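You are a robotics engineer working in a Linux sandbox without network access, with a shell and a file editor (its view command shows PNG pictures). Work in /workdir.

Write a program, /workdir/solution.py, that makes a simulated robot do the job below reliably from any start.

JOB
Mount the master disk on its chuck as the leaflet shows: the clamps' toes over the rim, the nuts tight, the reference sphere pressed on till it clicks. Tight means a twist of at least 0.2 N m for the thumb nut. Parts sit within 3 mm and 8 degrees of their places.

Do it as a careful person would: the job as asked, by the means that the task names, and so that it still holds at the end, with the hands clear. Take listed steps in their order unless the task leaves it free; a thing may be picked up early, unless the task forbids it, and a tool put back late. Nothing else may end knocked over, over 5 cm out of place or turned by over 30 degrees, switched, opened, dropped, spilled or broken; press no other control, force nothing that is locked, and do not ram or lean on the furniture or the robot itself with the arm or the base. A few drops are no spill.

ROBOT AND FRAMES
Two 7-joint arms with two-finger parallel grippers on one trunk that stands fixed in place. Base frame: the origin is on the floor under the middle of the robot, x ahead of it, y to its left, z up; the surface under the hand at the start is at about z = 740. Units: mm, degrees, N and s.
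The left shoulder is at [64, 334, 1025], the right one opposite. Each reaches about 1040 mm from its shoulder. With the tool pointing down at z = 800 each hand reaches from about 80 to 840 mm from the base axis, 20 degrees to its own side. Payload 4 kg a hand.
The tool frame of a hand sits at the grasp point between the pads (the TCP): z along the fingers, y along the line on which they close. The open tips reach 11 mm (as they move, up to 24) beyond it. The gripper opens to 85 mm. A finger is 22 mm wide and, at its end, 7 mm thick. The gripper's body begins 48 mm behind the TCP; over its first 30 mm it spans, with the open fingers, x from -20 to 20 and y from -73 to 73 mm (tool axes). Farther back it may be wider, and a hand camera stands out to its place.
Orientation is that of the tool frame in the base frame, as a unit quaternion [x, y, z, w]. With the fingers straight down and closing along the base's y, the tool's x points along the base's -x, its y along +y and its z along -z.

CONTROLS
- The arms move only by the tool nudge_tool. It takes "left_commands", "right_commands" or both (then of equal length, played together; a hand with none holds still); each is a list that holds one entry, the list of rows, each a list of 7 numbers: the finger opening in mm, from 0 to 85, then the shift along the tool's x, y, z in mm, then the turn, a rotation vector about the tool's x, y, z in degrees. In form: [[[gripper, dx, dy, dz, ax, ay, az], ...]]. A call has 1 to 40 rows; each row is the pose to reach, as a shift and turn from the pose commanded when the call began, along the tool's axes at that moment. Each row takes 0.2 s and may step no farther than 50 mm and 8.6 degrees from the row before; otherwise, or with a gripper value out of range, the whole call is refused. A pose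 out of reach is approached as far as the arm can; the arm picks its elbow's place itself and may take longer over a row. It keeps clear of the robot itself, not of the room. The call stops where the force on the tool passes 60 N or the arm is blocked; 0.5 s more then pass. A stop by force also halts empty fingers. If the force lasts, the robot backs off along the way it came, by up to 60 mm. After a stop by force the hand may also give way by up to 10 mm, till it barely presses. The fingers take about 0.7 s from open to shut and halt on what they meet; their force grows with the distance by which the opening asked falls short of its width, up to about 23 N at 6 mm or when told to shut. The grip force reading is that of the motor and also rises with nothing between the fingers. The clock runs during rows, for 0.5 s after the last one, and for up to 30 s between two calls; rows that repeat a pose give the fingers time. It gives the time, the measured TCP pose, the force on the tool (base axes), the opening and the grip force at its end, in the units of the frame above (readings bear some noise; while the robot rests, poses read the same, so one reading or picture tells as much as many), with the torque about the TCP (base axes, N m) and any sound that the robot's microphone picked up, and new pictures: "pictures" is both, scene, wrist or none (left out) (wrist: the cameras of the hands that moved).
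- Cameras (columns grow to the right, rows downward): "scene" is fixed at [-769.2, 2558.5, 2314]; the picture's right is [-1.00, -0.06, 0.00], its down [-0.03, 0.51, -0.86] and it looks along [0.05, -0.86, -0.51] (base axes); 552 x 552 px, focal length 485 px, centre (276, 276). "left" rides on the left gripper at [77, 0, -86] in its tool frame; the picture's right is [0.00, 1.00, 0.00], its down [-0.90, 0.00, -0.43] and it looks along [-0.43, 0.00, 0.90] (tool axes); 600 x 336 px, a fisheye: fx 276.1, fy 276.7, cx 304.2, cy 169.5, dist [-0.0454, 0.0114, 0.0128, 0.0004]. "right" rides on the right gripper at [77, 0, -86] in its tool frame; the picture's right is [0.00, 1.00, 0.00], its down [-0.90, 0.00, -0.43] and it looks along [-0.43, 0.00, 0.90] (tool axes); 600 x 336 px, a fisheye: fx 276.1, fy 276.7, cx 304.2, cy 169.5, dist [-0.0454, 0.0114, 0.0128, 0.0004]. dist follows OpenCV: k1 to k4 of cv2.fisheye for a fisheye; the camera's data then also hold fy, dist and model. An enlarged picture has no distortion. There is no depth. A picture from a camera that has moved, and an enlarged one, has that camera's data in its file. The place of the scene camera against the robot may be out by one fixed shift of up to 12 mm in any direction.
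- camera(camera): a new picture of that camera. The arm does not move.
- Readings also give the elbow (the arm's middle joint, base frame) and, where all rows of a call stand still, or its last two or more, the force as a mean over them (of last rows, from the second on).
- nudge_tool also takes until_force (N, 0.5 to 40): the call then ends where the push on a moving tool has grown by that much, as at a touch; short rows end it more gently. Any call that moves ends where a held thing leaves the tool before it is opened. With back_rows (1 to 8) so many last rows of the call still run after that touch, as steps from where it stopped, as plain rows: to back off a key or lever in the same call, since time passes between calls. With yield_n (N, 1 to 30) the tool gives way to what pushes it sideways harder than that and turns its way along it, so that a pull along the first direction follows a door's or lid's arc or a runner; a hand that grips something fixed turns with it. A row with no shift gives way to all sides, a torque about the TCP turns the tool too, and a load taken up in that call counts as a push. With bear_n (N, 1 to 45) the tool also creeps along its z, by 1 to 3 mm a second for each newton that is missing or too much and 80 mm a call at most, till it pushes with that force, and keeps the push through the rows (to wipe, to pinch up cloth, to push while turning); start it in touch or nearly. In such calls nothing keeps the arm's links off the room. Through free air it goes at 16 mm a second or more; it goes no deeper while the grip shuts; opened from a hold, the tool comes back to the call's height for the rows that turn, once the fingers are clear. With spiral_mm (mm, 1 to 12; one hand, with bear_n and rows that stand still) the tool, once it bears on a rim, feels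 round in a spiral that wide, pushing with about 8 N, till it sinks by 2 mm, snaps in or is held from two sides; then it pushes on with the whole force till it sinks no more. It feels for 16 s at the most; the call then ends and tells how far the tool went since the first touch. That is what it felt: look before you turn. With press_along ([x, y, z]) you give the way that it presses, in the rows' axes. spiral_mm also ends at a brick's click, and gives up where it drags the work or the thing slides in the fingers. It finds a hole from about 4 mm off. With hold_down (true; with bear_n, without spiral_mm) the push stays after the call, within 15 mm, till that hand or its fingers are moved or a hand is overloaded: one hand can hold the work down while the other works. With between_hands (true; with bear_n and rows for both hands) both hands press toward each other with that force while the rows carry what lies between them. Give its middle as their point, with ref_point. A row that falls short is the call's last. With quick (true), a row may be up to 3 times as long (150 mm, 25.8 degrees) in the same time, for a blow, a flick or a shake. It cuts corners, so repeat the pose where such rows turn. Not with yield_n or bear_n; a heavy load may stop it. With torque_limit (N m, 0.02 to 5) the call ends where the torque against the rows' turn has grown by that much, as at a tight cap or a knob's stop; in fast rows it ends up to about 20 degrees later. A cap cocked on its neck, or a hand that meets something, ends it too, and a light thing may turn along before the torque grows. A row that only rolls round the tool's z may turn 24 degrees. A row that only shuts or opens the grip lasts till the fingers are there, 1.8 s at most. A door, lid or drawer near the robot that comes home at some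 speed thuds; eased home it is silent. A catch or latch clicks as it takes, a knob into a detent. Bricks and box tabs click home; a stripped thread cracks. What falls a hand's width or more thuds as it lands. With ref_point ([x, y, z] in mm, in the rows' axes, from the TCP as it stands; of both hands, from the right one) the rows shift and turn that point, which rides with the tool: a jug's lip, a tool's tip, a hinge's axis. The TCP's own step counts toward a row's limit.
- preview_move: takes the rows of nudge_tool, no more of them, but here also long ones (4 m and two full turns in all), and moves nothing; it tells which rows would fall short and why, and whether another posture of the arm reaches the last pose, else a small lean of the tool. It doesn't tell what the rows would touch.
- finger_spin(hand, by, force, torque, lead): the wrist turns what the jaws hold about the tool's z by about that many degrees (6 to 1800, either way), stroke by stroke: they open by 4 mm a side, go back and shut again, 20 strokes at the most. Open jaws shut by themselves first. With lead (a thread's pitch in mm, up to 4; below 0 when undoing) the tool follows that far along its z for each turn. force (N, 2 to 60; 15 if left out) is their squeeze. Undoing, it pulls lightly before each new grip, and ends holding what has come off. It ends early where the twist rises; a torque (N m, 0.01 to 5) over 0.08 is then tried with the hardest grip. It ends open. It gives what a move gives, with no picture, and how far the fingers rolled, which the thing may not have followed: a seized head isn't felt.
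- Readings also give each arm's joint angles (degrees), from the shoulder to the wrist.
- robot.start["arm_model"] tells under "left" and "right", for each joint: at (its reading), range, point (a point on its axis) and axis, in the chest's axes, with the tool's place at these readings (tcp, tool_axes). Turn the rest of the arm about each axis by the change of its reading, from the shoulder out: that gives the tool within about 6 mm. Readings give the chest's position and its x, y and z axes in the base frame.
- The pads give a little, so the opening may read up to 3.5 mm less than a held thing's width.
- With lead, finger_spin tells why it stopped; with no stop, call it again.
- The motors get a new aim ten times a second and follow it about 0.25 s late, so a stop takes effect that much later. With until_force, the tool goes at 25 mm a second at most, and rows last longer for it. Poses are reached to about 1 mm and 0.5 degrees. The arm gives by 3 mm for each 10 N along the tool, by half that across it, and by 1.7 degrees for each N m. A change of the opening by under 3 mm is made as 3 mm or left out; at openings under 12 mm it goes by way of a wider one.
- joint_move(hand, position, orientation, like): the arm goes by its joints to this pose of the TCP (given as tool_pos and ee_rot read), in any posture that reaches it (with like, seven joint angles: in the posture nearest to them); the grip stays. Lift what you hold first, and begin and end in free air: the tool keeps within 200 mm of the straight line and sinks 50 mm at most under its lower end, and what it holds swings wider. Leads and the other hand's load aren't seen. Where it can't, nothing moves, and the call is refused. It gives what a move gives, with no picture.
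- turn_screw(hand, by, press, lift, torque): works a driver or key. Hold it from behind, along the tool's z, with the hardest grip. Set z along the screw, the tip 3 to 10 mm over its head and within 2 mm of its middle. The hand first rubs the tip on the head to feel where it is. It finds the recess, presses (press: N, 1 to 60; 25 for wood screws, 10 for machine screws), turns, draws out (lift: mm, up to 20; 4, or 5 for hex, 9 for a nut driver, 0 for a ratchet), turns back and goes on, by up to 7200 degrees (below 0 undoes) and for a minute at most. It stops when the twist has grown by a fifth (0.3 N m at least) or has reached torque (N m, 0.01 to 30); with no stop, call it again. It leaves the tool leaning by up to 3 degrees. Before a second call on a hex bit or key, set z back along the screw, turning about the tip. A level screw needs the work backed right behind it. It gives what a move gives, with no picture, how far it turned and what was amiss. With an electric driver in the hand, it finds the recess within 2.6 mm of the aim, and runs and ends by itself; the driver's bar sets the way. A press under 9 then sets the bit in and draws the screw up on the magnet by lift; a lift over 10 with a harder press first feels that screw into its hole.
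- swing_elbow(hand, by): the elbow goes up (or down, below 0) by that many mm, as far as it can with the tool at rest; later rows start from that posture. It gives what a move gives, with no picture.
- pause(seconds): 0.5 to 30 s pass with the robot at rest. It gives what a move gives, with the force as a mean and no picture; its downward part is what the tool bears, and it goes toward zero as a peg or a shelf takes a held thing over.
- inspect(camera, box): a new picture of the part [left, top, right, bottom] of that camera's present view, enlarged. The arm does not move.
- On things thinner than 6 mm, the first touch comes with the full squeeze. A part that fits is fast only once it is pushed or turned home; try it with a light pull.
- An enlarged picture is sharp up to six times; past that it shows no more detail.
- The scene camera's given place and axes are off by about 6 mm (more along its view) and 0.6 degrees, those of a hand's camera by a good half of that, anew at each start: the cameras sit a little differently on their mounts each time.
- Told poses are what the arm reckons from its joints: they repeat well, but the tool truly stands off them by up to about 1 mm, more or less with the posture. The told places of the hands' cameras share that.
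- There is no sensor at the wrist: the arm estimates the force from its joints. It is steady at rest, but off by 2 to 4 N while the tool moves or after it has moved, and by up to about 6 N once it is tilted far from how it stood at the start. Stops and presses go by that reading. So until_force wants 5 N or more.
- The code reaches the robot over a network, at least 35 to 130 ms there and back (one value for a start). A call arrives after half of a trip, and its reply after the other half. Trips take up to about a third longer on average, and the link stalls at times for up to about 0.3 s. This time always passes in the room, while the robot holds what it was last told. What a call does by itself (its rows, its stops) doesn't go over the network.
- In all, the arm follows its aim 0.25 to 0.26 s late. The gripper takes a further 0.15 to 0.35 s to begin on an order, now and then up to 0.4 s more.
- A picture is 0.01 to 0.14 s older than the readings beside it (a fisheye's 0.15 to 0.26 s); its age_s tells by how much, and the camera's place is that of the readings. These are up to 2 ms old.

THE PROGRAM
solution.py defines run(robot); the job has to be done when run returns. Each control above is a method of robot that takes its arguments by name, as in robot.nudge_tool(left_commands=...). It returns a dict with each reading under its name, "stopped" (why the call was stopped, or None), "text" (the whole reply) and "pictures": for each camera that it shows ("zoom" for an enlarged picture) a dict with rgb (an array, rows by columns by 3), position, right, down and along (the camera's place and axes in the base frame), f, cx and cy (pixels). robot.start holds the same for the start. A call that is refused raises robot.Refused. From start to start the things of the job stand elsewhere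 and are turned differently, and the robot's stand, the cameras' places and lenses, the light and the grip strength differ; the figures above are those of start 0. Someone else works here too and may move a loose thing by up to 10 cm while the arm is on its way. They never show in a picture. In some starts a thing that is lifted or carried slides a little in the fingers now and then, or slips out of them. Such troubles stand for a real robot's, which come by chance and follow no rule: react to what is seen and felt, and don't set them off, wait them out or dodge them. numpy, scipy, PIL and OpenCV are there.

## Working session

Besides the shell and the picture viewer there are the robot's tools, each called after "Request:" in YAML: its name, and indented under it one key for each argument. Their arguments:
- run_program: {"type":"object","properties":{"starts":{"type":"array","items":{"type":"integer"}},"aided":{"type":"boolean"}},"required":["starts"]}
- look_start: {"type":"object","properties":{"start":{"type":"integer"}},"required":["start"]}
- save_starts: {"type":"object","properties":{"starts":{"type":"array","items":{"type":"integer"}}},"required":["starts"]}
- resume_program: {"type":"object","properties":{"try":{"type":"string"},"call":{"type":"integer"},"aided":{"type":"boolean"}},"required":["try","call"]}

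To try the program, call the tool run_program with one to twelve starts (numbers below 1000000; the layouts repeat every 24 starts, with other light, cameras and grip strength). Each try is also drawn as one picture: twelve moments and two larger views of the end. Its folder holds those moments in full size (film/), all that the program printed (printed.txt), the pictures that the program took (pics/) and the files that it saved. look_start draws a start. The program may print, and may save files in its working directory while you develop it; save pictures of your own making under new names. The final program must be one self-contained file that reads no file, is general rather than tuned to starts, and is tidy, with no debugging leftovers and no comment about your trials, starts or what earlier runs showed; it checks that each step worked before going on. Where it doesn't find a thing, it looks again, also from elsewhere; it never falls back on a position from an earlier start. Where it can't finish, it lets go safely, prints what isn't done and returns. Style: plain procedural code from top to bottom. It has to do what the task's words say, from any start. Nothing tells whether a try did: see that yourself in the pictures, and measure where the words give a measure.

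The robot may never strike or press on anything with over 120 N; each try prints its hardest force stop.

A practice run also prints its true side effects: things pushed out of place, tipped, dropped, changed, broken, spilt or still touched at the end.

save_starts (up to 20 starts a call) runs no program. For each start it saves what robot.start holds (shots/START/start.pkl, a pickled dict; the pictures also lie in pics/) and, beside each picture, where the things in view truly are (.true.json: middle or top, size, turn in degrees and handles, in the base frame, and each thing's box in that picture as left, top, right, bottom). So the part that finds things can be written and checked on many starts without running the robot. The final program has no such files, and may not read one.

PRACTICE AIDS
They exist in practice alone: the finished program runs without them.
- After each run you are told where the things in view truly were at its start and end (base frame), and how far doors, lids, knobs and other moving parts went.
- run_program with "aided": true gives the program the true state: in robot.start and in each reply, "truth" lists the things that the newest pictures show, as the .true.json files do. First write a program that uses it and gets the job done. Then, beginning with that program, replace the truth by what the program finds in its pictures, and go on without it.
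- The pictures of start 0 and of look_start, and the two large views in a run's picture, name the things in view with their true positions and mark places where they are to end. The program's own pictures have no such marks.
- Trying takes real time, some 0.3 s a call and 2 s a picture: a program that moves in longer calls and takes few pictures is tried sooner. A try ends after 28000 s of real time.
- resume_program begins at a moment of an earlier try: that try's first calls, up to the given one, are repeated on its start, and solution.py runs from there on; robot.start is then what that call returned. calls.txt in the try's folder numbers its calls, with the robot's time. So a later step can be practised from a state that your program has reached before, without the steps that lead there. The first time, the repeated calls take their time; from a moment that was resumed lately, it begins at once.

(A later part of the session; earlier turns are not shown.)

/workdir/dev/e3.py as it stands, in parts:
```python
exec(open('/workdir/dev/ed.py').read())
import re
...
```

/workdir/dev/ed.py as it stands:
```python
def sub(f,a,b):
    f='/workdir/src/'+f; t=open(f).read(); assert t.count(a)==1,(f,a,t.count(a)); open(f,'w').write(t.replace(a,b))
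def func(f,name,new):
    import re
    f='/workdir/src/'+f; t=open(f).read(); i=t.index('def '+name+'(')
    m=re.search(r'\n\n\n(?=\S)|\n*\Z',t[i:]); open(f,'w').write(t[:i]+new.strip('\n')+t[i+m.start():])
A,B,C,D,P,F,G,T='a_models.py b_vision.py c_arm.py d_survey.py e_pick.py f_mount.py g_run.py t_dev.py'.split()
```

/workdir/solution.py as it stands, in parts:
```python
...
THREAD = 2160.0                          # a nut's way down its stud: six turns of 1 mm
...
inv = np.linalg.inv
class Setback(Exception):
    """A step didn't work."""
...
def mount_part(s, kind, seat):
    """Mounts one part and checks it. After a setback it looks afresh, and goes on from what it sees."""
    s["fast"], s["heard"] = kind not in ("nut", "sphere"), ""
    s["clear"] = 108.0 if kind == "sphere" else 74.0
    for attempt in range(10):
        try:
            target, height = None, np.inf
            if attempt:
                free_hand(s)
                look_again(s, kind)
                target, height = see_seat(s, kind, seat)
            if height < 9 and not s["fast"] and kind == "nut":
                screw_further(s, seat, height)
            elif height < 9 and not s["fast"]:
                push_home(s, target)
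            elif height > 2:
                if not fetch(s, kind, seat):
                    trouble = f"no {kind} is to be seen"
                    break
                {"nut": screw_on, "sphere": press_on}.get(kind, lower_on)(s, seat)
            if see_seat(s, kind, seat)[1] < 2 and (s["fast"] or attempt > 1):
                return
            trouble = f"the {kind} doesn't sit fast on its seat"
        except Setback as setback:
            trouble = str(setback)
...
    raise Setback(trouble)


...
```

Request:
run_program:
  starts: [126,130,137,141,143,32]
  aided: true

```text
start 126: the program ran to its end; ended at 452 s after 281 calls; force stops 0; side effects: none; picture: runs/038_start126/film.png
truly, at the start (base frame, mm): chuck plate middle [727.0, -364.0, 765.0], turned -93.0 degrees; disk rest middle [586.0, -360.0, 752.0], turned 70.0 degrees; disk rest middle [805.0, -198.0, 752.0], turned -137.0 degrees; disk rest middle [563.0, -253.0, 752.0], turned -99.0 degrees; master disk middle [693.0, -161.0, 765.0], turned -78.0 degrees; toe clamp middle [763.0, -634.0, 753.0], turned -41.0 degrees; toe clamp middle [556.0, -413.0, 753.0], turned -28.0 degrees; toe clamp middle [603.0, -610.0, 753.0], turned 102.0 degrees; thumb nut middle [745.0, -734.0, 747.0], turned 19.0 degrees; thumb nut middle [605.0, -528.0, 747.0], turned 68.0 degrees; thumb nut middle [757.0, -516.0, 747.0], turned 168.0 degrees; reference sphere middle [661.0, -555.0, 750.0], turned -125.0 degrees; slotted holder middle [600.0, -50.0, 757.0], turned -90.0 degrees; gold flat middle [648.0, 35.0, 768.0], turned -90.0 degrees; slotted holder middle [670.0, -50.0, 757.0], turned -90.0 degrees; blue lens middle [686.0, 35.0, 768.0], turned -90.0 degrees
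truly, at the end (base frame, mm): chuck plate middle [727.0, -364.0, 765.0], turned -93.0 degrees; disk rest middle [757.0, -423.0, 768.0], turned 66.0 degrees; disk rest middle [763.0, -309.0, 768.0], turned -115.0 degrees; disk rest middle [662.0, -360.0, 768.0], turned -112.0 degrees; master disk middle [727.0, -365.0, 787.0], turned -93.0 degrees; toe clamp middle [763.0, -634.0, 753.0], turned -41.0 degrees; toe clamp middle [556.0, -413.0, 753.0], turned -28.0 degrees; toe clamp middle [603.0, -610.0, 753.0], turned 102.0 degrees; thumb nut middle [745.0, -734.0, 747.0], turned 19.0 degrees; thumb nut middle [605.0, -528.0, 747.0], turned 68.0 degrees; thumb nut middle [757.0, -516.0, 747.0], turned 168.0 degrees; reference sphere middle [727.0, -365.0, 816.0], turned 79.0 degrees; disk pad middle [705.0, -193.0, 744.0], turned 95.0 degrees; leaflet middle [952.0, -430.0, 873.0], turned -90.0 degrees; slotted holder middle [740.0, -50.0, 757.0], turned -90.0 degrees; slotted holder middle [670.0, -50.0, 757.0], turned -90.0 degrees
  ! 122 pick the part slipped out of the fingers
before out -0.18 side 0.25 0.91
sphere 0.2 True grip 27.5 out -1.06 side -0.82 0.87
push 0.2 out -1.13 side -0.90 0.89
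push 0.35 out -1.20 side -0.89 0.88
push 0.1 out -0.86 side -1.05 0.89
push 0.0 out 0.48 side -0.93 0.87

start 130: the program ran to its end; ended at 558 s after 337 calls; force stops 0; side effects: none; picture: runs/038_start130/film.png
truly, at the start (base frame, mm): chuck plate middle [611.0, -482.0, 765.0], turned -93.0 degrees; disk rest middle [391.0, -426.0, 752.0], turned -62.0 degrees; disk rest middle [474.0, -425.0, 752.0], turned -31.0 degrees; disk rest middle [338.0, -218.0, 752.0], turned -90.0 degrees; master disk middle [698.0, -257.0, 764.0], turned 84.0 degrees; toe clamp middle [622.0, -718.0, 753.0], turned 69.0 degrees; toe clamp middle [467.0, -605.0, 753.0], turned -113.0 degrees; toe clamp middle [413.0, -744.0, 753.0], turned 128.0 degrees; thumb nut middle [509.0, -341.0, 747.0], turned 168.0 degrees; thumb nut middle [547.0, -726.0, 747.0], turned -163.0 degrees; thumb nut middle [405.0, -635.0, 747.0], turned 87.0 degrees; reference sphere middle [486.0, -700.0, 750.0], turned 116.0 degrees; gold flat middle [548.0, -65.0, 768.0], turned -90.0 degrees; slotted holder middle [500.0, -150.0, 757.0], turned -90.0 degrees; blue lens middle [586.0, -65.0, 768.0], turned -90.0 degrees; slotted holder middle [570.0, -150.0, 757.0], turned -90.0 degrees
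truly, at the end (base frame, mm): chuck plate middle [611.0, -482.0, 765.0], turned -93.0 degrees; disk rest middle [641.0, -539.0, 768.0], turned -69.0 degrees; disk rest middle [546.0, -478.0, 768.0], turned -27.0 degrees; disk rest middle [647.0, -426.0, 768.0], turned -125.0 degrees; master disk middle [611.0, -480.0, 787.0], turned 62.0 degrees; toe clamp middle [622.0, -718.0, 753.0], turned 69.0 degrees; toe clamp middle [467.0, -605.0, 753.0], turned -113.0 degrees; toe clamp middle [413.0, -744.0, 753.0], turned 128.0 degrees; thumb nut middle [509.0, -341.0, 747.0], turned 168.0 degrees; thumb nut middle [547.0, -726.0, 747.0], turned -163.0 degrees; thumb nut middle [405.0, -635.0, 747.0], turned 87.0 degrees; reference sphere middle [612.0, -480.0, 816.0], turned 71.0 degrees; disk pad middle [646.0, -283.0, 744.0], turned 105.0 degrees; leaflet middle [839.0, -607.0, 873.0], turned -90.0 degrees; slotted holder middle [570.0, -150.0, 757.0], turned -90.0 degrees; slotted holder middle [640.0, -150.0, 757.0], turned -90.0 degrees
  ! 97 pick the part slipped out of the fingers
  ! 165 pick the part slipped out of the fingers
before out 0.92 side 0.67 0.88
sphere 0.2 True grip 25.3 out -0.80 side 1.03 0.86
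push 0.2 out -1.48 side 1.22 0.84
push 0.35 out -1.63 side 1.34 0.83
push 0.1 out -1.50 side 1.36 0.85
push 0.0 out -0.12 side 1.30 0.87

start 137: the program ran to its end; ended at 481 s after 287 calls; force stops 0; side effects: none; picture: runs/038_start137/film.png
truly, at the start (base frame, mm): chuck plate middle [657.0, -443.0, 765.0], turned -91.0 degrees; disk rest middle [508.0, -475.0, 752.0], turned 91.0 degrees; disk rest middle [498.0, -378.0, 752.0], turned 96.0 degrees; disk rest middle [441.0, -364.0, 752.0], turned -76.0 degrees; master disk middle [674.0, -224.0, 765.0], turned 119.0 degrees; toe clamp middle [734.0, -583.0, 753.0], turned 158.0 degrees; toe clamp middle [488.0, -601.0, 753.0], turned -65.0 degrees; toe clamp middle [558.0, -674.0, 753.0], turned 153.0 degrees; thumb nut middle [661.0, -710.0, 747.0], turned 74.0 degrees; thumb nut middle [660.0, -605.0, 747.0], turned 158.0 degrees; thumb nut middle [428.0, -494.0, 747.0], turned 17.0 degrees; reference sphere middle [662.0, -656.0, 750.0], turned 5.0 degrees; slotted holder middle [550.0, -100.0, 757.0], turned -90.0 degrees; gold flat middle [598.0, -15.0, 768.0], turned -90.0 degrees; blue lens middle [636.0, -15.0, 768.0], turned -90.0 degrees; slotted holder middle [620.0, -100.0, 757.0], turned -90.0 degrees
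truly, at the end (base frame, mm): chuck plate middle [657.0, -443.0, 765.0], turned -91.0 degrees; disk rest middle [688.0, -500.0, 768.0], turned 96.0 degrees; disk rest middle [691.0, -387.0, 768.0], turned 97.0 degrees; disk rest middle [591.0, -441.0, 768.0], turned -90.0 degrees; master disk middle [656.0, -441.0, 787.0], turned 98.0 degrees; toe clamp middle [734.0, -583.0, 753.0], turned 158.0 degrees; toe clamp middle [488.0, -601.0, 753.0], turned -65.0 degrees; toe clamp middle [558.0, -674.0, 753.0], turned 153.0 degrees; thumb nut middle [661.0, -710.0, 747.0], turned 74.0 degrees; thumb nut middle [660.0, -605.0, 747.0], turned 158.0 degrees; thumb nut middle [428.0, -494.0, 747.0], turned 17.0 degrees; reference sphere middle [656.0, -441.0, 816.0], turned 62.0 degrees; disk pad middle [632.0, -229.0, 744.0], turned 82.0 degrees; leaflet middle [913.0, -425.0, 873.0], turned -92.0 degrees; slotted holder middle [620.0, -100.0, 757.0], turned -90.0 degrees; slotted holder middle [690.0, -100.0, 757.0], turned -90.0 degrees
  ! 70 pick the fingers didn't close on the rest
before out 0.76 side 0.06 0.86
sphere 0.2 True grip 34.6 out 0.14 side 1.33 0.85
push 0.2 out -1.36 side 1.50 0.83
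push 0.35 out -1.47 side 1.83 0.84
push 0.1 out -1.29 side 1.75 0.86
push 0.0 out -0.33 side 1.48 0.85

start 141: the program ran to its end; ended at 414 s after 250 calls; force stops 0; side effects: none; picture: runs/038_start141/film.png
truly, at the start (base frame, mm): chuck plate middle [652.0, -392.0, 765.0], turned -87.0 degrees; disk rest middle [446.0, -314.0, 752.0], turned -179.0 degrees; disk rest middle [501.0, -277.0, 752.0], turned -131.0 degrees; disk rest middle [396.0, -545.0, 752.0], turned -179.0 degrees; master disk middle [618.0, -159.0, 763.0], turned -96.0 degrees; toe clamp middle [468.0, -469.0, 753.0], turned 112.0 degrees; toe clamp middle [382.0, -416.0, 753.0], turned 25.0 degrees; toe clamp middle [587.0, -549.0, 753.0], turned -146.0 degrees; thumb nut middle [651.0, -562.0, 747.0], turned -109.0 degrees; thumb nut middle [499.0, -539.0, 747.0], turned -4.0 degrees; thumb nut middle [602.0, -615.0, 747.0], turned -139.0 degrees; reference sphere middle [421.0, -705.0, 750.0], turned 61.0 degrees; slotted holder middle [570.0, -50.0, 757.0], turned -90.0 degrees; slotted holder middle [500.0, -50.0, 757.0], turned -90.0 degrees; gold flat middle [548.0, 35.0, 768.0], turned -90.0 degrees; blue lens middle [586.0, 35.0, 768.0], turned -90.0 degrees
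truly, at the end (base frame, mm): chuck plate middle [652.0, -392.0, 765.0], turned -87.0 degrees; disk rest middle [587.0, -395.0, 768.0], turned 179.0 degrees; disk rest middle [688.0, -447.0, 768.0], turned -152.0 degrees; disk rest middle [683.0, -333.0, 768.0], turned -143.0 degrees; master disk middle [652.0, -392.0, 787.0], turned -111.0 degrees; toe clamp middle [468.0, -469.0, 753.0], turned 112.0 degrees; toe clamp middle [382.0, -416.0, 753.0], turned 25.0 degrees; toe clamp middle [587.0, -549.0, 753.0], turned -146.0 degrees; thumb nut middle [651.0, -562.0, 747.0], turned -109.0 degrees; thumb nut middle [499.0, -539.0, 747.0], turned -4.0 degrees; thumb nut middle [602.0, -615.0, 747.0], turned -139.0 degrees; reference sphere middle [652.0, -392.0, 816.0], turned 57.0 degrees; leaflet middle [869.0, -400.0, 873.0], turned -90.0 degrees; disk pad middle [546.0, -155.0, 744.0], turned 90.0 degrees; breadboard middle [605.0, 235.0, 752.0], turned -90.0 degrees; slotted holder middle [640.0, -50.0, 757.0], turned -90.0 degrees
before out -0.08 side -0.00 0.89
sphere 0.2 True grip 31.5 out -0.35 side -0.18 0.85
push 0.2 out -1.25 side -0.12 0.86
push 0.35 out -1.24 side -0.01 0.86
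push 0.1 out -1.19 side 0.16 0.85
push 0.0 out -0.40 side 0.10 0.84

start 143: the program ran to its end; ended at 411 s after 251 calls; force stops 0; side effects: none; picture: runs/038_start143/film.png
truly, at the start (base frame, mm): chuck plate middle [616.0, -383.0, 765.0], turned -91.0 degrees; disk rest middle [422.0, -342.0, 752.0], turned -98.0 degrees; disk rest middle [417.0, -207.0, 752.0], turned -148.0 degrees; disk rest middle [627.0, -556.0, 752.0], turned 25.0 degrees; master disk middle [609.0, -185.0, 763.0], turned -76.0 degrees; toe clamp middle [548.0, -554.0, 753.0], turned -93.0 degrees; toe clamp middle [453.0, -556.0, 753.0], turned 101.0 degrees; toe clamp middle [730.0, -531.0, 753.0], turned 82.0 degrees; thumb nut middle [541.0, -723.0, 747.0], turned -30.0 degrees; thumb nut middle [478.0, -388.0, 747.0], turned -172.0 degrees; thumb nut middle [468.0, -502.0, 747.0], turned 96.0 degrees; reference sphere middle [812.0, -653.0, 750.0], turned 170.0 degrees; slotted holder middle [500.0, -50.0, 757.0], turned -90.0 degrees; gold flat middle [548.0, 35.0, 768.0], turned -90.0 degrees; slotted holder middle [570.0, -50.0, 757.0], turned -90.0 degrees; blue lens middle [586.0, 35.0, 768.0], turned -90.0 degrees
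truly, at the end (base frame, mm): chuck plate middle [616.0, -383.0, 765.0], turned -91.0 degrees; disk rest middle [550.0, -382.0, 768.0], turned -97.0 degrees; disk rest middle [650.0, -327.0, 768.0], turned -173.0 degrees; disk rest middle [648.0, -440.0, 768.0], turned 33.0 degrees; master disk middle [616.0, -382.0, 787.0], turned -91.0 degrees; toe clamp middle [548.0, -554.0, 753.0], turned -93.0 degrees; toe clamp middle [453.0, -556.0, 753.0], turned 101.0 degrees; toe clamp middle [730.0, -531.0, 753.0], turned 82.0 degrees; thumb nut middle [541.0, -723.0, 747.0], turned -30.0 degrees; thumb nut middle [478.0, -388.0, 747.0], turned -172.0 degrees; thumb nut middle [468.0, -502.0, 747.0], turned 96.0 degrees; reference sphere middle [616.0, -382.0, 816.0], turned 86.0 degrees; disk pad middle [536.0, -196.0, 744.0], turned 97.0 degrees; leaflet middle [869.0, -400.0, 873.0], turned -90.0 degrees; slotted holder middle [570.0, -50.0, 757.0], turned -90.0 degrees; slotted holder middle [640.0, -50.0, 757.0], turned -90.0 degrees
before out 0.27 side -0.00 0.88
sphere 0.2 True grip 42.8 out 0.35 side 1.02 0.84
push 0.2 out 0.08 side 1.14 0.82
push 0.35 out -1.31 side 1.23 0.85
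push 0.1 out -1.31 side 1.47 0.85
push 0.0 out -0.30 side 1.49 0.85

start 32: the program ran to its end; ended at 381 s after 240 calls; force stops 0; side effects: none; picture: runs/038_start32/film.png
truly, at the start (base frame, mm): chuck plate middle [666.0, -357.0, 765.0], turned -88.0 degrees; disk rest middle [456.0, -348.0, 752.0], turned -75.0 degrees; disk rest middle [451.0, -246.0, 752.0], turned 100.0 degrees; disk rest middle [509.0, -536.0, 752.0], turned -60.0 degrees; master disk middle [672.0, -166.0, 765.0], turned -5.0 degrees; toe clamp middle [706.0, -558.0, 753.0], turned -10.0 degrees; toe clamp middle [567.0, -568.0, 753.0], turned -77.0 degrees; toe clamp middle [701.0, -509.0, 753.0], turned 88.0 degrees; thumb nut middle [509.0, -414.0, 747.0], turned 122.0 degrees; thumb nut middle [476.0, -642.0, 747.0], turned -58.0 degrees; thumb nut middle [749.0, -604.0, 747.0], turned 11.0 degrees; reference sphere middle [695.0, -696.0, 750.0], turned -132.0 degrees; slotted holder middle [550.0, -50.0, 757.0], turned -90.0 degrees; gold flat middle [598.0, 35.0, 768.0], turned -90.0 degrees; slotted holder middle [620.0, -50.0, 757.0], turned -90.0 degrees; blue lens middle [636.0, 35.0, 768.0], turned -90.0 degrees
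truly, at the end (base frame, mm): chuck plate middle [666.0, -357.0, 765.0], turned -88.0 degrees; disk rest middle [701.0, -412.0, 768.0], turned -77.0 degrees; disk rest middle [697.0, -299.0, 768.0], turned 94.0 degrees; disk rest middle [601.0, -359.0, 768.0], turned -42.0 degrees; master disk middle [666.0, -357.0, 787.0], turned -17.0 degrees; toe clamp middle [706.0, -558.0, 753.0], turned -10.0 degrees; toe clamp middle [567.0, -568.0, 753.0], turned -77.0 degrees; toe clamp middle [701.0, -509.0, 753.0], turned 88.0 degrees; thumb nut middle [509.0, -414.0, 747.0], turned 122.0 degrees; thumb nut middle [476.0, -642.0, 747.0], turned -58.0 degrees; thumb nut middle [749.0, -604.0, 747.0], turned 11.0 degrees; reference sphere middle [666.0, -357.0, 816.0], turned 93.0 degrees; disk pad middle [641.0, -184.0, 744.0], turned 86.0 degrees; leaflet middle [898.0, -372.0, 873.0], turned -91.0 degrees; slotted holder middle [690.0, -50.0, 757.0], turned -90.0 degrees; slotted holder middle [620.0, -50.0, 757.0], turned -90.0 degrees
before out 0.84 side -0.44 0.89
sphere 0.2 True grip 21.8 out 0.20 side -0.24 0.84
push 0.2 out -1.11 side -0.30 0.86
push 0.35 out -1.23 side -0.18 0.85
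push 0.1 out -1.18 side -0.13 0.86
push 0.0 out -0.08 side -0.22 0.85
```

```bash
cd /workdir && cat > /tmp/e1.py <<'EOF'
exec(open('/workdir/dev/ed.py').read())
sub(A,'SLANT = 0.2                              #','SLANT = 0.12                             #')
sub(G,'''            trouble = str(setback)
    raise Setback(trouble)
''','''            trouble = str(setback)
        print(f"Setback with the {kind}: {trouble}.")
    raise Setback(trouble)
''')
EOF
python3 /tmp/e1.py && cat src/[a-r]_*.py > solution.py && python3 -m py_compile solution.py && awk 'length>120' solution.py; diff dev/final_037.py solution.py
```

```text
26a27
> SLANT = 0.12                             # how far the arm bends outward for each mm that it gives under a press
1223a1225,1230
> def pressing(tool, depth):
>     """A tool pose that much deeper in a press. The way slants toward the shoulder, so that the bending
>     arm doesn't drag the disk outward."""
>     return frame(-depth * (SLANT * spin(bearing(tool[:3, 3]))[:3, 0] + (0, 0, 1))) @ tool
> 
> 
1227c1234
<         move(s, raised(tool_pose(s), -30), step=1.5, until_force=force)
---
>         move(s, pressing(tool_pose(s), 30), step=1.5, until_force=force)
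1237c1244
<     travel(s, raised(downward(top, bearing(top) + 50), 12))
---
>     travel(s, pressing(downward(top, bearing(top) + 50), -12))
1306a1314
>         print(f"Setback with the {kind}: {trouble}.")
```

Request:
run_program:
  starts: [216,217,218,219,220,221,224,228,229,230,234,235]

```text
start 216: the program ran to its end; ended at 1702 s after 784 calls; force stops 0; side effects: none; picture: runs/039_start216/film.png
truly, at the start (base frame, mm): chuck plate middle [731.0, -366.0, 765.0], turned 96.0 degrees; disk rest middle [471.0, -362.0, 752.0], turned 180.0 degrees; disk rest middle [642.0, -191.0, 752.0], turned -172.0 degrees; disk rest middle [602.0, -222.0, 752.0], turned -175.0 degrees; master disk middle [787.0, -154.0, 762.0], turned -88.0 degrees; toe clamp middle [552.0, -428.0, 753.0], turned 175.0 degrees; toe clamp middle [572.0, -347.0, 753.0], turned 171.0 degrees; toe clamp middle [558.0, -622.0, 753.0], turned 25.0 degrees; thumb nut middle [739.0, -618.0, 747.0], turned -13.0 degrees; thumb nut middle [463.0, -540.0, 747.0], turned 152.0 degrees; thumb nut middle [742.0, -569.0, 747.0], turned 70.0 degrees; reference sphere middle [662.0, -568.0, 750.0], turned -178.0 degrees; slotted holder middle [600.0, -50.0, 757.0], turned -90.0 degrees; gold flat middle [648.0, 35.0, 768.0], turned -90.0 degrees; slotted holder middle [670.0, -50.0, 757.0], turned -90.0 degrees; blue lens middle [686.0, 35.0, 768.0], turned -90.0 degrees
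truly, at the end (base frame, mm): chuck plate middle [731.0, -366.0, 765.0], turned 96.0 degrees; disk rest middle [705.0, -426.0, 768.0], turned 177.0 degrees; disk rest middle [693.0, -313.0, 768.0], turned -151.0 degrees; disk rest middle [797.0, -359.0, 768.0], turned 174.0 degrees; master disk middle [731.0, -367.0, 787.0], turned -84.0 degrees; toe clamp middle [659.0, -373.0, 769.0], turned -174.0 degrees; toe clamp middle [761.0, -300.0, 769.0], turned 66.0 degrees; toe clamp middle [774.0, -425.0, 769.0], turned -54.0 degrees; thumb nut middle [651.0, -374.0, 790.0], turned -148.0 degrees; thumb nut middle [779.0, -432.0, 790.0], turned -24.0 degrees; thumb nut middle [764.0, -292.0, 790.0], turned -168.0 degrees; reference sphere middle [731.0, -367.0, 816.0], turned 62.0 degrees; breadboard middle [705.0, 235.0, 752.0], turned -90.0 degrees; gold flat middle [648.0, 35.0, 768.0], turned -90.0 degrees
Setback with the nut: the part slipped out of the fingers.
All parts are mounted.

start 217: the program ran to its end; ended at 1761 s after 818 calls; force stops 0; side effects: none; picture: runs/039_start217/film.png
truly, at the start (base frame, mm): chuck plate middle [598.0, -443.0, 765.0], turned -87.0 degrees; disk rest middle [485.0, -198.0, 752.0], turned -75.0 degrees; disk rest middle [417.0, -294.0, 752.0], turned 115.0 degrees; disk rest middle [405.0, -217.0, 752.0], turned -95.0 degrees; master disk middle [584.0, -226.0, 765.0], turned 85.0 degrees; toe clamp middle [455.0, -629.0, 753.0], turned -32.0 degrees; toe clamp middle [390.0, -389.0, 753.0], turned -106.0 degrees; toe clamp middle [601.0, -587.0, 753.0], turned -127.0 degrees; thumb nut middle [357.0, -559.0, 747.0], turned 107.0 degrees; thumb nut middle [661.0, -668.0, 747.0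], turned -15.0 degrees; thumb nut middle [738.0, -652.0, 747.0], turned 74.0 degrees; reference sphere middle [433.0, -463.0, 750.0], turned -63.0 degrees; slotted holder middle [500.0, -100.0, 757.0], turned -90.0 degrees; gold flat middle [548.0, -15.0, 768.0], turned -90.0 degrees; blue lens middle [586.0, -15.0, 768.0], turned -90.0 degrees; slotted holder middle [570.0, -100.0, 757.0], turned -90.0 degrees
truly, at the end (base frame, mm): chuck plate middle [598.0, -443.0, 765.0], turned -87.0 degrees; disk rest middle [533.0, -447.0, 768.0], turned -115.0 degrees; disk rest middle [634.0, -498.0, 768.0], turned 88.0 degrees; disk rest middle [628.0, -384.0, 768.0], turned -125.0 degrees; master disk middle [598.0, -442.0, 787.0], turned 64.0 degrees; toe clamp middle [566.0, -508.0, 769.0], turned -117.0 degrees; toe clamp middle [558.0, -383.0, 769.0], turned 123.0 degrees; toe clamp middle [670.0, -440.0, 769.0], turned 3.0 degrees; thumb nut middle [679.0, -439.0, 790.0], turned -61.0 degrees; thumb nut middle [562.0, -516.0, 790.0], turned 159.0 degrees; thumb nut middle [554.0, -376.0, 790.0], turned -90.0 degrees; reference sphere middle [598.0, -442.0, 816.0], turned 114.0 degrees; breadboard middle [605.0, 185.0, 752.0], turned -90.0 degrees; gold flat middle [548.0, -15.0, 768.0], turned -90.0 degrees; blue lens middle [586.0, -15.0, 768.0], turned -90.0 degrees
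Setback with the sphere: the part slipped out of the fingers.
All parts are mounted.

start 218: the program ran to its end; ended at 1777 s after 797 calls; force stops 0; side effects: none; picture: runs/039_start218/film.png
truly, at the start (base frame, mm): chuck plate middle [659.0, -351.0, 765.0], turned -90.0 degrees; disk rest middle [539.0, -187.0, 752.0], turned 163.0 degrees; disk rest middle [493.0, -394.0, 752.0], turned -116.0 degrees; disk rest middle [435.0, -222.0, 752.0], turned -111.0 degrees; master disk middle [736.0, -156.0, 763.0], turned 169.0 degrees; toe clamp middle [583.0, -494.0, 753.0], turned -77.0 degrees; toe clamp middle [431.0, -392.0, 753.0], turned 140.0 degrees; toe clamp middle [843.0, -650.0, 753.0], turned -29.0 degrees; thumb nut middle [571.0, -552.0, 747.0], turned 154.0 degrees; thumb nut middle [508.0, -525.0, 747.0], turned 8.0 degrees; thumb nut middle [485.0, -686.0, 747.0], turned -167.0 degrees; reference sphere middle [457.0, -450.0, 750.0], turned 151.0 degrees; slotted holder middle [550.0, -50.0, 757.0], turned -90.0 degrees; gold flat middle [598.0, 35.0, 768.0], turned -90.0 degrees; slotted holder middle [620.0, -50.0, 757.0], turned -90.0 degrees; blue lens middle [636.0, 35.0, 768.0], turned -90.0 degrees
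truly, at the end (base frame, mm): chuck plate middle [659.0, -351.0, 765.0], turned -90.0 degrees; disk rest middle [692.0, -294.0, 768.0], turned 157.0 degrees; disk rest middle [692.0, -408.0, 768.0], turned -123.0 degrees; disk rest middle [593.0, -351.0, 768.0], turned -121.0 degrees; master disk middle [658.0, -351.0, 787.0], turned 157.0 degrees; toe clamp middle [731.0, -351.0, 769.0], turned 0.0 degrees; toe clamp middle [623.0, -289.0, 769.0], turned 120.0 degrees; toe clamp middle [623.0, -414.0, 769.0], turned -121.0 degrees; thumb nut middle [618.0, -281.0, 790.0], turned -20.0 degrees; thumb nut middle [618.0, -421.0, 790.0], turned -179.0 degrees; thumb nut middle [740.0, -351.0, 790.0], turned 24.0 degrees; reference sphere middle [658.0, -351.0, 816.0], turned 94.0 degrees; breadboard middle [655.0, 235.0, 752.0], turned -90.0 degrees; gold flat middle [598.0, 35.0, 768.0], turned -90.0 degrees; blue lens middle [636.0, 35.0, 768.0], turned -90.0 degrees
Setback with the nut: the part slipped out of the fingers.
All parts are mounted.

start 219: the program ran to its end; ended at 1588 s after 730 calls; force stops 0; side effects: none; picture: runs/039_start219/film.png
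truly, at the start (base frame, mm): chuck plate middle [601.0, -420.0, 765.0], turned -83.0 degrees; disk rest middle [406.0, -212.0, 752.0], turned 179.0 degrees; disk rest middle [328.0, -304.0, 752.0], turned 79.0 degrees; disk rest middle [445.0, -403.0, 752.0], turned -102.0 degrees; master disk middle [526.0, -218.0, 765.0], turned -89.0 degrees; toe clamp middle [421.0, -570.0, 753.0], turned -53.0 degrees; toe clamp middle [743.0, -418.0, 753.0], turned 104.0 degrees; toe clamp middle [625.0, -645.0, 753.0], turned 8.0 degrees; thumb nut middle [420.0, -467.0, 747.0], turned -52.0 degrees; thumb nut middle [657.0, -598.0, 747.0], turned -36.0 degrees; thumb nut middle [557.0, -609.0, 747.0], turned -138.0 degrees; reference sphere middle [361.0, -537.0, 750.0], turned -47.0 degrees; gold flat middle [548.0, -15.0, 768.0], turned -90.0 degrees; blue lens middle [586.0, -15.0, 768.0], turned -90.0 degrees; white screen middle [624.0, -15.0, 768.0], turned -90.0 degrees; green mirror middle [662.0, -15.0, 768.0], turned -90.0 degrees
truly, at the end (base frame, mm): chuck plate middle [601.0, -420.0, 765.0], turned -84.0 degrees; disk rest middle [536.0, -427.0, 768.0], turned 141.0 degrees; disk rest middle [628.0, -360.0, 768.0], turned 66.0 degrees; disk rest middle [641.0, -473.0, 768.0], turned -110.0 degrees; master disk middle [601.0, -420.0, 787.0], turned -108.0 degrees; toe clamp middle [572.0, -486.0, 769.0], turned -114.0 degrees; toe clamp middle [673.0, -412.0, 769.0], turned 7.0 degrees; toe clamp middle [558.0, -361.0, 769.0], turned 126.0 degrees; thumb nut middle [553.0, -355.0, 790.0], turned 131.0 degrees; thumb nut middle [682.0, -411.0, 790.0], turned 146.0 degrees; thumb nut middle [569.0, -494.0, 790.0], turned 47.0 degrees; reference sphere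 middle [601.0, -420.0, 816.0], turned 86.0 degrees; breadboard middle [605.0, 185.0, 752.0], turned -90.0 degrees; gold flat middle [548.0, -15.0, 768.0], turned -90.0 degrees; blue lens middle [586.0, -15.0, 768.0], turned -90.0 degrees
All parts are mounted.

start 220: the program ran to its end; ended at 1763 s after 821 calls; force stops 0; side effects: none; picture: runs/039_start220/film.png
truly, at the start (base frame, mm): chuck plate middle [674.0, -412.0, 765.0], turned -82.0 degrees; disk rest middle [518.0, -185.0, 752.0], turned 46.0 degrees; disk rest middle [472.0, -257.0, 752.0], turned -103.0 degrees; disk rest middle [570.0, -238.0, 752.0], turned 94.0 degrees; master disk middle [715.0, -175.0, 765.0], turned 176.0 degrees; toe clamp middle [445.0, -366.0, 753.0], turned 157.0 degrees; toe clamp middle [526.0, -281.0, 753.0], turned -76.0 degrees; toe clamp middle [689.0, -603.0, 753.0], turned 144.0 degrees; thumb nut middle [549.0, -614.0, 747.0], turned -124.0 degrees; thumb nut middle [661.0, -676.0, 747.0], turned -75.0 degrees; thumb nut middle [409.0, -603.0, 747.0], turned -43.0 degrees; reference sphere middle [407.0, -488.0, 750.0], turned 121.0 degrees; slotted holder middle [550.0, -50.0, 757.0], turned -90.0 degrees; gold flat middle [598.0, 35.0, 768.0], turned -90.0 degrees; slotted holder middle [620.0, -50.0, 757.0], turned -90.0 degrees; blue lens middle [636.0, 35.0, 768.0], turned -90.0 degrees
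truly, at the end (base frame, mm): chuck plate middle [674.0, -412.0, 765.0], turned -83.0 degrees; disk rest middle [699.0, -351.0, 768.0], turned 34.0 degrees; disk rest middle [714.0, -464.0, 768.0], turned -124.0 degrees; disk rest middle [609.0, -421.0, 768.0], turned 89.0 degrees; master disk middle [674.0, -412.0, 787.0], turned 163.0 degrees; toe clamp middle [630.0, -354.0, 769.0], turned 128.0 degrees; toe clamp middle [745.0, -403.0, 769.0], turned 7.0 degrees; toe clamp middle [645.0, -479.0, 769.0], turned -113.0 degrees; thumb nut middle [624.0, -348.0, 790.0], turned 74.0 degrees; thumb nut middle [643.0, -487.0, 790.0], turned 108.0 degrees; thumb nut middle [754.0, -401.0, 790.0], turned 149.0 degrees; reference sphere middle [674.0, -412.0, 816.0], turned -93.0 degrees; breadboard middle [655.0, 235.0, 752.0], turned -90.0 degrees; gold flat middle [598.0, 35.0, 768.0], turned -90.0 degrees; blue lens middle [636.0, 35.0, 768.0], turned -90.0 degrees
Setback with the sphere: the part slipped out of the fingers.
Setback with the sphere: the part slipped out of the fingers.
All parts are mounted.

start 221: the program ran to its end; ended at 1671 s after 729 calls; force stops 0; side effects: none; picture: runs/039_start221/film.png
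truly, at the start (base frame, mm): chuck plate middle [617.0, -385.0, 765.0], turned -82.0 degrees; disk rest middle [429.0, -220.0, 752.0], turned -73.0 degrees; disk rest middle [407.0, -296.0, 752.0], turned -47.0 degrees; disk rest middle [416.0, -125.0, 752.0], turned 132.0 degrees; master disk middle [556.0, -187.0, 765.0], turned 88.0 degrees; toe clamp middle [592.0, -572.0, 753.0], turned 161.0 degrees; toe clamp middle [811.0, -653.0, 753.0], turned -101.0 degrees; toe clamp middle [530.0, -571.0, 753.0], turned -73.0 degrees; thumb nut middle [406.0, -549.0, 747.0], turned -66.0 degrees; thumb nut middle [709.0, -575.0, 747.0], turned 1.0 degrees; thumb nut middle [459.0, -453.0, 747.0], turned -124.0 degrees; reference sphere middle [527.0, -638.0, 750.0], turned -117.0 degrees; gold flat middle [548.0, 35.0, 768.0], turned -90.0 degrees; blue lens middle [586.0, 35.0, 768.0], turned -90.0 degrees; slotted holder middle [570.0, -50.0, 757.0], turned -90.0 degrees; slotted holder middle [500.0, -50.0, 757.0], turned -90.0 degrees
truly, at the end (base frame, mm): chuck plate middle [617.0, -385.0, 765.0], turned -82.0 degrees; disk rest middle [552.0, -394.0, 768.0], turned -91.0 degrees; disk rest middle [658.0, -437.0, 768.0], turned -66.0 degrees; disk rest middle [641.0, -324.0, 768.0], turned 107.0 degrees; master disk middle [618.0, -385.0, 787.0], turned 73.0 degrees; toe clamp middle [590.0, -452.0, 769.0], turned -112.0 degrees; toe clamp middle [689.0, -375.0, 769.0], turned 8.0 degrees; toe clamp middle [572.0, -328.0, 769.0], turned 129.0 degrees; thumb nut middle [567.0, -321.0, 790.0], turned 136.0 degrees; thumb nut middle [587.0, -460.0, 790.0], turned 160.0 degrees; thumb nut middle [697.0, -373.0, 790.0], turned 58.0 degrees; reference sphere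 middle [618.0, -385.0, 816.0], turned 88.0 degrees; breadboard middle [605.0, 235.0, 752.0], turned -90.0 degrees; gold flat middle [548.0, 35.0, 768.0], turned -90.0 degrees; blue lens middle [586.0, 35.0, 768.0], turned -90.0 degrees; white screen middle [624.0, 35.0, 768.0], turned -90.0 degrees
All parts are mounted.

start 224: the program ran to its end; ended at 1707 s after 751 calls; force stops 0; side effects: none; picture: runs/039_start224/film.png
truly, at the start (base frame, mm): chuck plate middle [667.0, -357.0, 765.0], turned -88.0 degrees; disk rest middle [456.0, -347.0, 752.0], turned -75.0 degrees; disk rest middle [451.0, -245.0, 752.0], turned 100.0 degrees; disk rest middle [509.0, -536.0, 752.0], turned -60.0 degrees; master disk middle [672.0, -166.0, 765.0], turned -5.0 degrees; toe clamp middle [706.0, -557.0, 753.0], turned -10.0 degrees; toe clamp middle [567.0, -568.0, 753.0], turned -77.0 degrees; toe clamp middle [701.0, -509.0, 753.0], turned 88.0 degrees; thumb nut middle [509.0, -414.0, 747.0], turned 122.0 degrees; thumb nut middle [476.0, -642.0, 747.0], turned -58.0 degrees; thumb nut middle [749.0, -604.0, 747.0], turned 11.0 degrees; reference sphere middle [695.0, -696.0, 750.0], turned -132.0 degrees; slotted holder middle [550.0, -50.0, 757.0], turned -90.0 degrees; gold flat middle [598.0, 35.0, 768.0], turned -90.0 degrees; slotted holder middle [620.0, -50.0, 757.0], turned -90.0 degrees; blue lens middle [636.0, 35.0, 768.0], turned -90.0 degrees
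truly, at the end (base frame, mm): chuck plate middle [667.0, -357.0, 765.0], turned -88.0 degrees; disk rest middle [701.0, -413.0, 768.0], turned -77.0 degrees; disk rest middle [698.0, -299.0, 768.0], turned 94.0 degrees; disk rest middle [601.0, -359.0, 768.0], turned -42.0 degrees; master disk middle [668.0, -357.0, 787.0], turned -17.0 degrees; toe clamp middle [628.0, -296.0, 769.0], turned 122.0 degrees; toe clamp middle [739.0, -354.0, 769.0], turned 2.0 degrees; toe clamp middle [633.0, -420.0, 769.0], turned -118.0 degrees; thumb nut middle [624.0, -288.0, 790.0], turned -65.0 degrees; thumb nut middle [747.0, -354.0, 790.0], turned 141.0 degrees; thumb nut middle [628.0, -428.0, 790.0], turned 95.0 degrees; reference sphere middle [668.0, -357.0, 816.0], turned 63.0 degrees; breadboard middle [655.0, 235.0, 752.0], turned -90.0 degrees; gold flat middle [598.0, 35.0, 768.0], turned -90.0 degrees; blue lens middle [636.0, 35.0, 768.0], turned -90.0 degrees
All parts are mounted.

start 228: the program ran to its end; ended at 1588 s after 706 calls; force stops 0; side effects: none; picture: runs/039_start228/film.png
truly, at the start (base frame, mm): chuck plate middle [597.0, -465.0, 765.0], turned -1.0 degrees; disk rest middle [340.0, -383.0, 752.0], turned -85.0 degrees; disk rest middle [419.0, -355.0, 752.0], turned 70.0 degrees; disk rest middle [640.0, -157.0, 752.0], turned -150.0 degrees; master disk middle [505.0, -206.0, 765.0], turned 106.0 degrees; toe clamp middle [410.0, -658.0, 753.0], turned -7.0 degrees; toe clamp middle [669.0, -646.0, 753.0], turned 163.0 degrees; toe clamp middle [444.0, -441.0, 753.0], turned -106.0 degrees; thumb nut middle [565.0, -693.0, 747.0], turned -169.0 degrees; thumb nut middle [615.0, -707.0, 747.0], turned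 49.0 degrees; thumb nut middle [731.0, -455.0, 747.0], turned 20.0 degrees; reference sphere middle [591.0, -621.0, 750.0], turned -19.0 degrees; slotted holder middle [500.0, -50.0, 757.0], turned -90.0 degrees; slotted holder middle [570.0, -50.0, 757.0], turned -90.0 degrees; gold flat middle [548.0, 35.0, 768.0], turned -90.0 degrees; blue lens middle [586.0, 35.0, 768.0], turned -90.0 degrees
truly, at the end (base frame, mm): chuck plate middle [597.0, -465.0, 765.0], turned -2.0 degrees; disk rest middle [655.0, -434.0, 768.0], turned -90.0 degrees; disk rest middle [595.0, -530.0, 768.0], turned 55.0 degrees; disk rest middle [541.0, -430.0, 768.0], turned -172.0 degrees; master disk middle [597.0, -465.0, 787.0], turned 82.0 degrees; toe clamp middle [659.0, -503.0, 769.0], turned -32.0 degrees; toe clamp middle [599.0, -392.0, 769.0], turned 88.0 degrees; toe clamp middle [533.0, -499.0, 769.0], turned -152.0 degrees; thumb nut middle [666.0, -507.0, 790.0], turned 9.0 degrees; thumb nut middle [526.0, -503.0, 790.0], turned -137.0 degrees; thumb nut middle [599.0, -384.0, 790.0], turned -163.0 degrees; reference sphere middle [597.0, -465.0, 816.0], turned 50.0 degrees; breadboard middle [605.0, 235.0, 752.0], turned -90.0 degrees; gold flat middle [548.0, 35.0, 768.0], turned -90.0 degrees; blue lens middle [586.0, 35.0, 768.0], turned -90.0 degrees; white screen middle [624.0, 35.0, 768.0], turned -90.0 degrees
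All parts are mounted.

start 229: the program ran to its end; ended at 1549 s after 706 calls; force stops 0; side effects: none; picture: runs/039_start229/film.png
truly, at the start (base frame, mm): chuck plate middle [585.0, -384.0, 765.0], turned -90.0 degrees; disk rest middle [403.0, -148.0, 752.0], turned -103.0 degrees; disk rest middle [392.0, -236.0, 752.0], turned 177.0 degrees; disk rest middle [408.0, -452.0, 752.0], turned 140.0 degrees; master disk middle [576.0, -202.0, 765.0], turned 89.0 degrees; toe clamp middle [438.0, -617.0, 753.0], turned -85.0 degrees; toe clamp middle [722.0, -317.0, 753.0], turned 110.0 degrees; toe clamp middle [713.0, -558.0, 753.0], turned -31.0 degrees; thumb nut middle [631.0, -693.0, 747.0], turned 108.0 degrees; thumb nut middle [531.0, -592.0, 747.0], turned 137.0 degrees; thumb nut middle [617.0, -544.0, 747.0], turned 57.0 degrees; reference sphere middle [512.0, -529.0, 750.0], turned -94.0 degrees; slotted holder middle [500.0, -50.0, 757.0], turned -90.0 degrees; gold flat middle [548.0, 35.0, 768.0], turned -90.0 degrees; slotted holder middle [570.0, -50.0, 757.0], turned -90.0 degrees; blue lens middle [586.0, 35.0, 768.0], turned -90.0 degrees
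truly, at the end (base frame, mm): chuck plate middle [585.0, -384.0, 765.0], turned -90.0 degrees; disk rest middle [618.0, -328.0, 768.0], turned -141.0 degrees; disk rest middle [520.0, -385.0, 768.0], turned 161.0 degrees; disk rest middle [619.0, -441.0, 768.0], turned 148.0 degrees; master disk middle [586.0, -385.0, 787.0], turned 73.0 degrees; toe clamp middle [549.0, -322.0, 769.0], turned 120.0 degrees; toe clamp middle [657.0, -384.0, 769.0], turned 1.0 degrees; toe clamp middle [550.0, -447.0, 769.0], turned -120.0 degrees; thumb nut middle [545.0, -455.0, 790.0], turned -69.0 degrees; thumb nut middle [666.0, -384.0, 790.0], turned -29.0 degrees; thumb nut middle [544.0, -314.0, 790.0], turned -116.0 degrees; reference sphere middle [586.0, -385.0, 816.0], turned 73.0 degrees; breadboard middle [605.0, 235.0, 752.0], turned -90.0 degrees; gold flat middle [548.0, 35.0, 768.0], turned -90.0 degrees; blue lens middle [586.0, 35.0, 768.0], turned -90.0 degrees; white screen middle [624.0, 35.0, 768.0], turned -90.0 degrees
All parts are mounted.

start 230: the program ran to its end; ended at 2295 s after 1047 calls; force stops 0; side effects: none; picture: runs/039_start230/film.png
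truly, at the start (base frame, mm): chuck plate middle [668.0, -444.0, 765.0], turned -75.0 degrees; disk rest middle [498.0, -152.0, 752.0], turned 100.0 degrees; disk rest middle [519.0, -238.0, 752.0], turned 16.0 degrees; disk rest middle [442.0, -365.0, 752.0], turned -68.0 degrees; master disk middle [629.0, -223.0, 765.0], turned 172.0 degrees; toe clamp middle [499.0, -602.0, 753.0], turned -84.0 degrees; toe clamp middle [503.0, -356.0, 753.0], turned 51.0 degrees; toe clamp middle [608.0, -643.0, 753.0], turned 0.0 degrees; thumb nut middle [646.0, -789.0, 747.0], turned -98.0 degrees; thumb nut middle [458.0, -675.0, 747.0], turned -18.0 degrees; thumb nut middle [756.0, -717.0, 747.0], turned -143.0 degrees; reference sphere middle [534.0, -683.0, 750.0], turned 133.0 degrees; slotted holder middle [550.0, -100.0, 757.0], turned -90.0 degrees; gold flat middle [598.0, -15.0, 768.0], turned -90.0 degrees; slotted holder middle [620.0, -100.0, 757.0], turned -90.0 degrees; blue lens middle [636.0, -15.0, 768.0], turned -90.0 degrees
truly, at the end (base frame, mm): chuck plate middle [668.0, -444.0, 765.0], turned -75.0 degrees; disk rest middle [685.0, -381.0, 768.0], turned 71.0 degrees; disk rest middle [605.0, -461.0, 768.0], turned 8.0 degrees; disk rest middle [715.0, -490.0, 768.0], turned -77.0 degrees; master disk middle [668.0, -444.0, 787.0], turned 151.0 degrees; toe clamp middle [616.0, -393.0, 769.0], turned 135.0 degrees; toe clamp middle [650.0, -515.0, 769.0], turned -104.0 degrees; toe clamp middle [738.0, -425.0, 769.0], turned 15.0 degrees; thumb nut middle [604.0, -535.0, 751.0], turned 66.0 degrees; thumb nut middle [746.0, -423.0, 790.0], turned 173.0 degrees; thumb nut middle [611.0, -387.0, 790.0], turned -73.0 degrees; reference sphere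 middle [534.0, -683.0, 750.0], turned 133.0 degrees; breadboard middle [655.0, 185.0, 752.0], turned -90.0 degrees; gold flat middle [598.0, -15.0, 768.0], turned -90.0 degrees
Setback with the clamp: the part slipped out of the fingers.
Setback with the nut: the part slipped out of the fingers.
Setback with the nut: the fingers met something above the nut.
Setback with the nut: the fingers met something above the nut.
Setback with the nut: the fingers met something above the nut.
Setback with the nut: the fingers met something above the nut.
Setback with the nut: the fingers met something above the nut.
Setback with the nut: the fingers met something above the nut.
Setback with the nut: the fingers met something above the nut.
Setback with the nut: the fingers met something above the nut.
Setback with the nut: the fingers met something above the nut.
Setback with the nut: the fingers met something above the nut.
Stopped, as the fingers met something above the nut. Not done: nut, sphere

start 234: the program ran to its end; ended at 2004 s after 906 calls; force stops 0; side effects: none; picture: runs/039_start234/film.png
truly, at the start (base frame, mm): chuck plate middle [605.0, -378.0, 765.0], turned -91.0 degrees; disk rest middle [303.0, -205.0, 752.0], turned -144.0 degrees; disk rest middle [430.0, -186.0, 752.0], turned 87.0 degrees; disk rest middle [584.0, -560.0, 752.0], turned 78.0 degrees; master disk middle [629.0, -170.0, 765.0], turned -11.0 degrees; toe clamp middle [523.0, -656.0, 753.0], turned 24.0 degrees; toe clamp middle [389.0, -372.0, 753.0], turned -80.0 degrees; toe clamp middle [481.0, -242.0, 753.0], turned -150.0 degrees; thumb nut middle [447.0, -546.0, 747.0], turned 88.0 degrees; thumb nut middle [650.0, -543.0, 747.0], turned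 -43.0 degrees; thumb nut middle [606.0, -641.0, 747.0], turned 131.0 degrees; reference sphere middle [387.0, -568.0, 750.0], turned -21.0 degrees; slotted holder middle [500.0, -50.0, 757.0], turned -90.0 degrees; gold flat middle [548.0, 35.0, 768.0], turned -90.0 degrees; blue lens middle [586.0, 35.0, 768.0], turned -90.0 degrees; slotted holder middle [570.0, -50.0, 757.0], turned -90.0 degrees
truly, at the end (base frame, mm): chuck plate middle [605.0, -379.0, 765.0], turned -91.0 degrees; disk rest middle [639.0, -322.0, 768.0], turned -171.0 degrees; disk rest middle [637.0, -436.0, 768.0], turned 51.0 degrees; disk rest middle [539.0, -377.0, 768.0], turned 93.0 degrees; master disk middle [604.0, -378.0, 787.0], turned -25.0 degrees; toe clamp middle [678.0, -380.0, 769.0], turned -1.0 degrees; toe clamp middle [570.0, -315.0, 769.0], turned 118.0 degrees; toe clamp middle [567.0, -440.0, 769.0], turned -121.0 degrees; thumb nut middle [686.0, -380.0, 790.0], turned -77.0 degrees; thumb nut middle [566.0, -307.0, 790.0], turned 143.0 degrees; thumb nut middle [563.0, -448.0, 790.0], turned -37.0 degrees; reference sphere middle [604.0, -378.0, 816.0], turned 89.0 degrees; breadboard middle [605.0, 235.0, 752.0], turned -90.0 degrees; gold flat middle [548.0, 35.0, 768.0], turned -90.0 degrees; blue lens middle [586.0, 35.0, 768.0], turned -90.0 degrees; white screen middle [624.0, 35.0, 768.0], turned -90.0 degrees
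Setback with the clamp: the part slipped out of the fingers.
Setback with the clamp: the part slipped out of the fingers.
All parts are mounted.

start 235: the program ran to its end; ended at 1821 s after 817 calls; force stops 0; side effects: none; picture: runs/039_start235/film.png
truly, at the start (base frame, mm): chuck plate middle [585.0, -388.0, 765.0], turned -108.0 degrees; disk rest middle [742.0, -411.0, 752.0], turned -168.0 degrees; disk rest middle [522.0, -159.0, 752.0], turned 126.0 degrees; disk rest middle [391.0, -426.0, 752.0], turned 158.0 degrees; master disk middle [412.0, -182.0, 757.0], turned 91.0 degrees; toe clamp middle [733.0, -616.0, 753.0], turned 85.0 degrees; toe clamp middle [466.0, -672.0, 753.0], turned -76.0 degrees; toe clamp middle [548.0, -707.0, 753.0], turned 175.0 degrees; thumb nut middle [545.0, -572.0, 747.0], turned 29.0 degrees; thumb nut middle [640.0, -563.0, 747.0], turned 9.0 degrees; thumb nut middle [685.0, -664.0, 747.0], turned -37.0 degrees; reference sphere middle [525.0, -631.0, 750.0], turned -54.0 degrees; slotted holder middle [500.0, -50.0, 757.0], turned -90.0 degrees; gold flat middle [548.0, 35.0, 768.0], turned -90.0 degrees; slotted holder middle [570.0, -50.0, 757.0], turned -90.0 degrees; blue lens middle [586.0, 35.0, 768.0], turned -90.0 degrees
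truly, at the end (base frame, mm): chuck plate middle [585.0, -388.0, 765.0], turned -108.0 degrees; disk rest middle [634.0, -345.0, 768.0], turned -150.0 degrees; disk rest middle [523.0, -368.0, 768.0], turned 113.0 degrees; disk rest middle [598.0, -453.0, 768.0], turned 167.0 degrees; master disk middle [586.0, -389.0, 787.0], turned 55.0 degrees; toe clamp middle [653.0, -411.0, 769.0], turned -18.0 degrees; toe clamp middle [570.0, -317.0, 769.0], turned 101.0 degrees; toe clamp middle [531.0, -436.0, 769.0], turned -138.0 degrees; thumb nut middle [662.0, -414.0, 790.0], turned -158.0 degrees; thumb nut middle [568.0, -309.0, 790.0], turned -164.0 degrees; thumb nut middle [525.0, -442.0, 790.0], turned 150.0 degrees; reference sphere middle [586.0, -389.0, 816.0], turned 89.0 degrees; breadboard middle [605.0, 235.0, 752.0], turned -90.0 degrees; gold flat middle [548.0, 35.0, 768.0], turned -90.0 degrees; blue lens middle [586.0, 35.0, 768.0], turned -90.0 degrees; white screen middle [624.0, 35.0, 768.0], turned -90.0 degrees
Setback with the disk: the part slipped out of the fingers.
All parts are mounted.
```

```bash
cd /workdir && cp solution.py dev/final_039.py && cp -r src src_039 && python3 - <<'EOF'
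import re,glob,os
L=open('runs/039_start230/calls.txt').read().splitlines()
print(len(L)); 
ins=[l.split()[0] for l in L if 'inspect' in l or 'camera' in l]
fs=sorted([f for f in glob.glob('runs/039_start230/pics/*.png')],key=lambda p:int(os.path.basename(p).split('_')[0]))
print(len(ins),len(fs))
print(' '.join(os.path.basename(f)[:-4] for f in fs[-125:-70]))
print(' '.join(l.split()[0]+l.split()[-1][0] for l in L if 'inspect' in l or 'camera' in l)[-620:-300])
EOF
```

```text
1047
178 181
334_zoom 337_zoom 346_zoom 357_zoom 361_zoom 364_zoom 375_zoom 495_zoom 499_zoom 502_zoom 505_zoom 517_right 520_right 523_right 526_right 529_right 532_right 535_zoom 540_zoom 544_zoom 548_zoom 557_zoom 687_zoom 691_zoom 694_zoom 697_zoom 710_right 713_right 716_right 719_right 722_right 725_right 728_zoom 733_zoom 737_zoom 740_zoom 744_zoom 755_right 758_right 761_right 764_right 767_right 770_right 773_zoom 778_zoom 782_zoom 785_zoom 789_zoom 800_right 803_right 806_right 809_right 812_right 815_right 818_zoom
315i 319i 322i 332i 445i 449i 452i 455i 466c 469c 472c 475c 478c 481c 484i 489i 493i 496i 505i 630i 634i 637i 640i 652c 655c 658c 661c 664c 667c 670i 675i 679i 682i 685i 696c 699c 702c 705c 708c 711c 714i 719i 723i 726i 729i 740c 743c 746c 749c 752c 755c 758i 763i 767i 770i 773i 784c 787c 790c 793c 796c 799c 802i 807i 
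```

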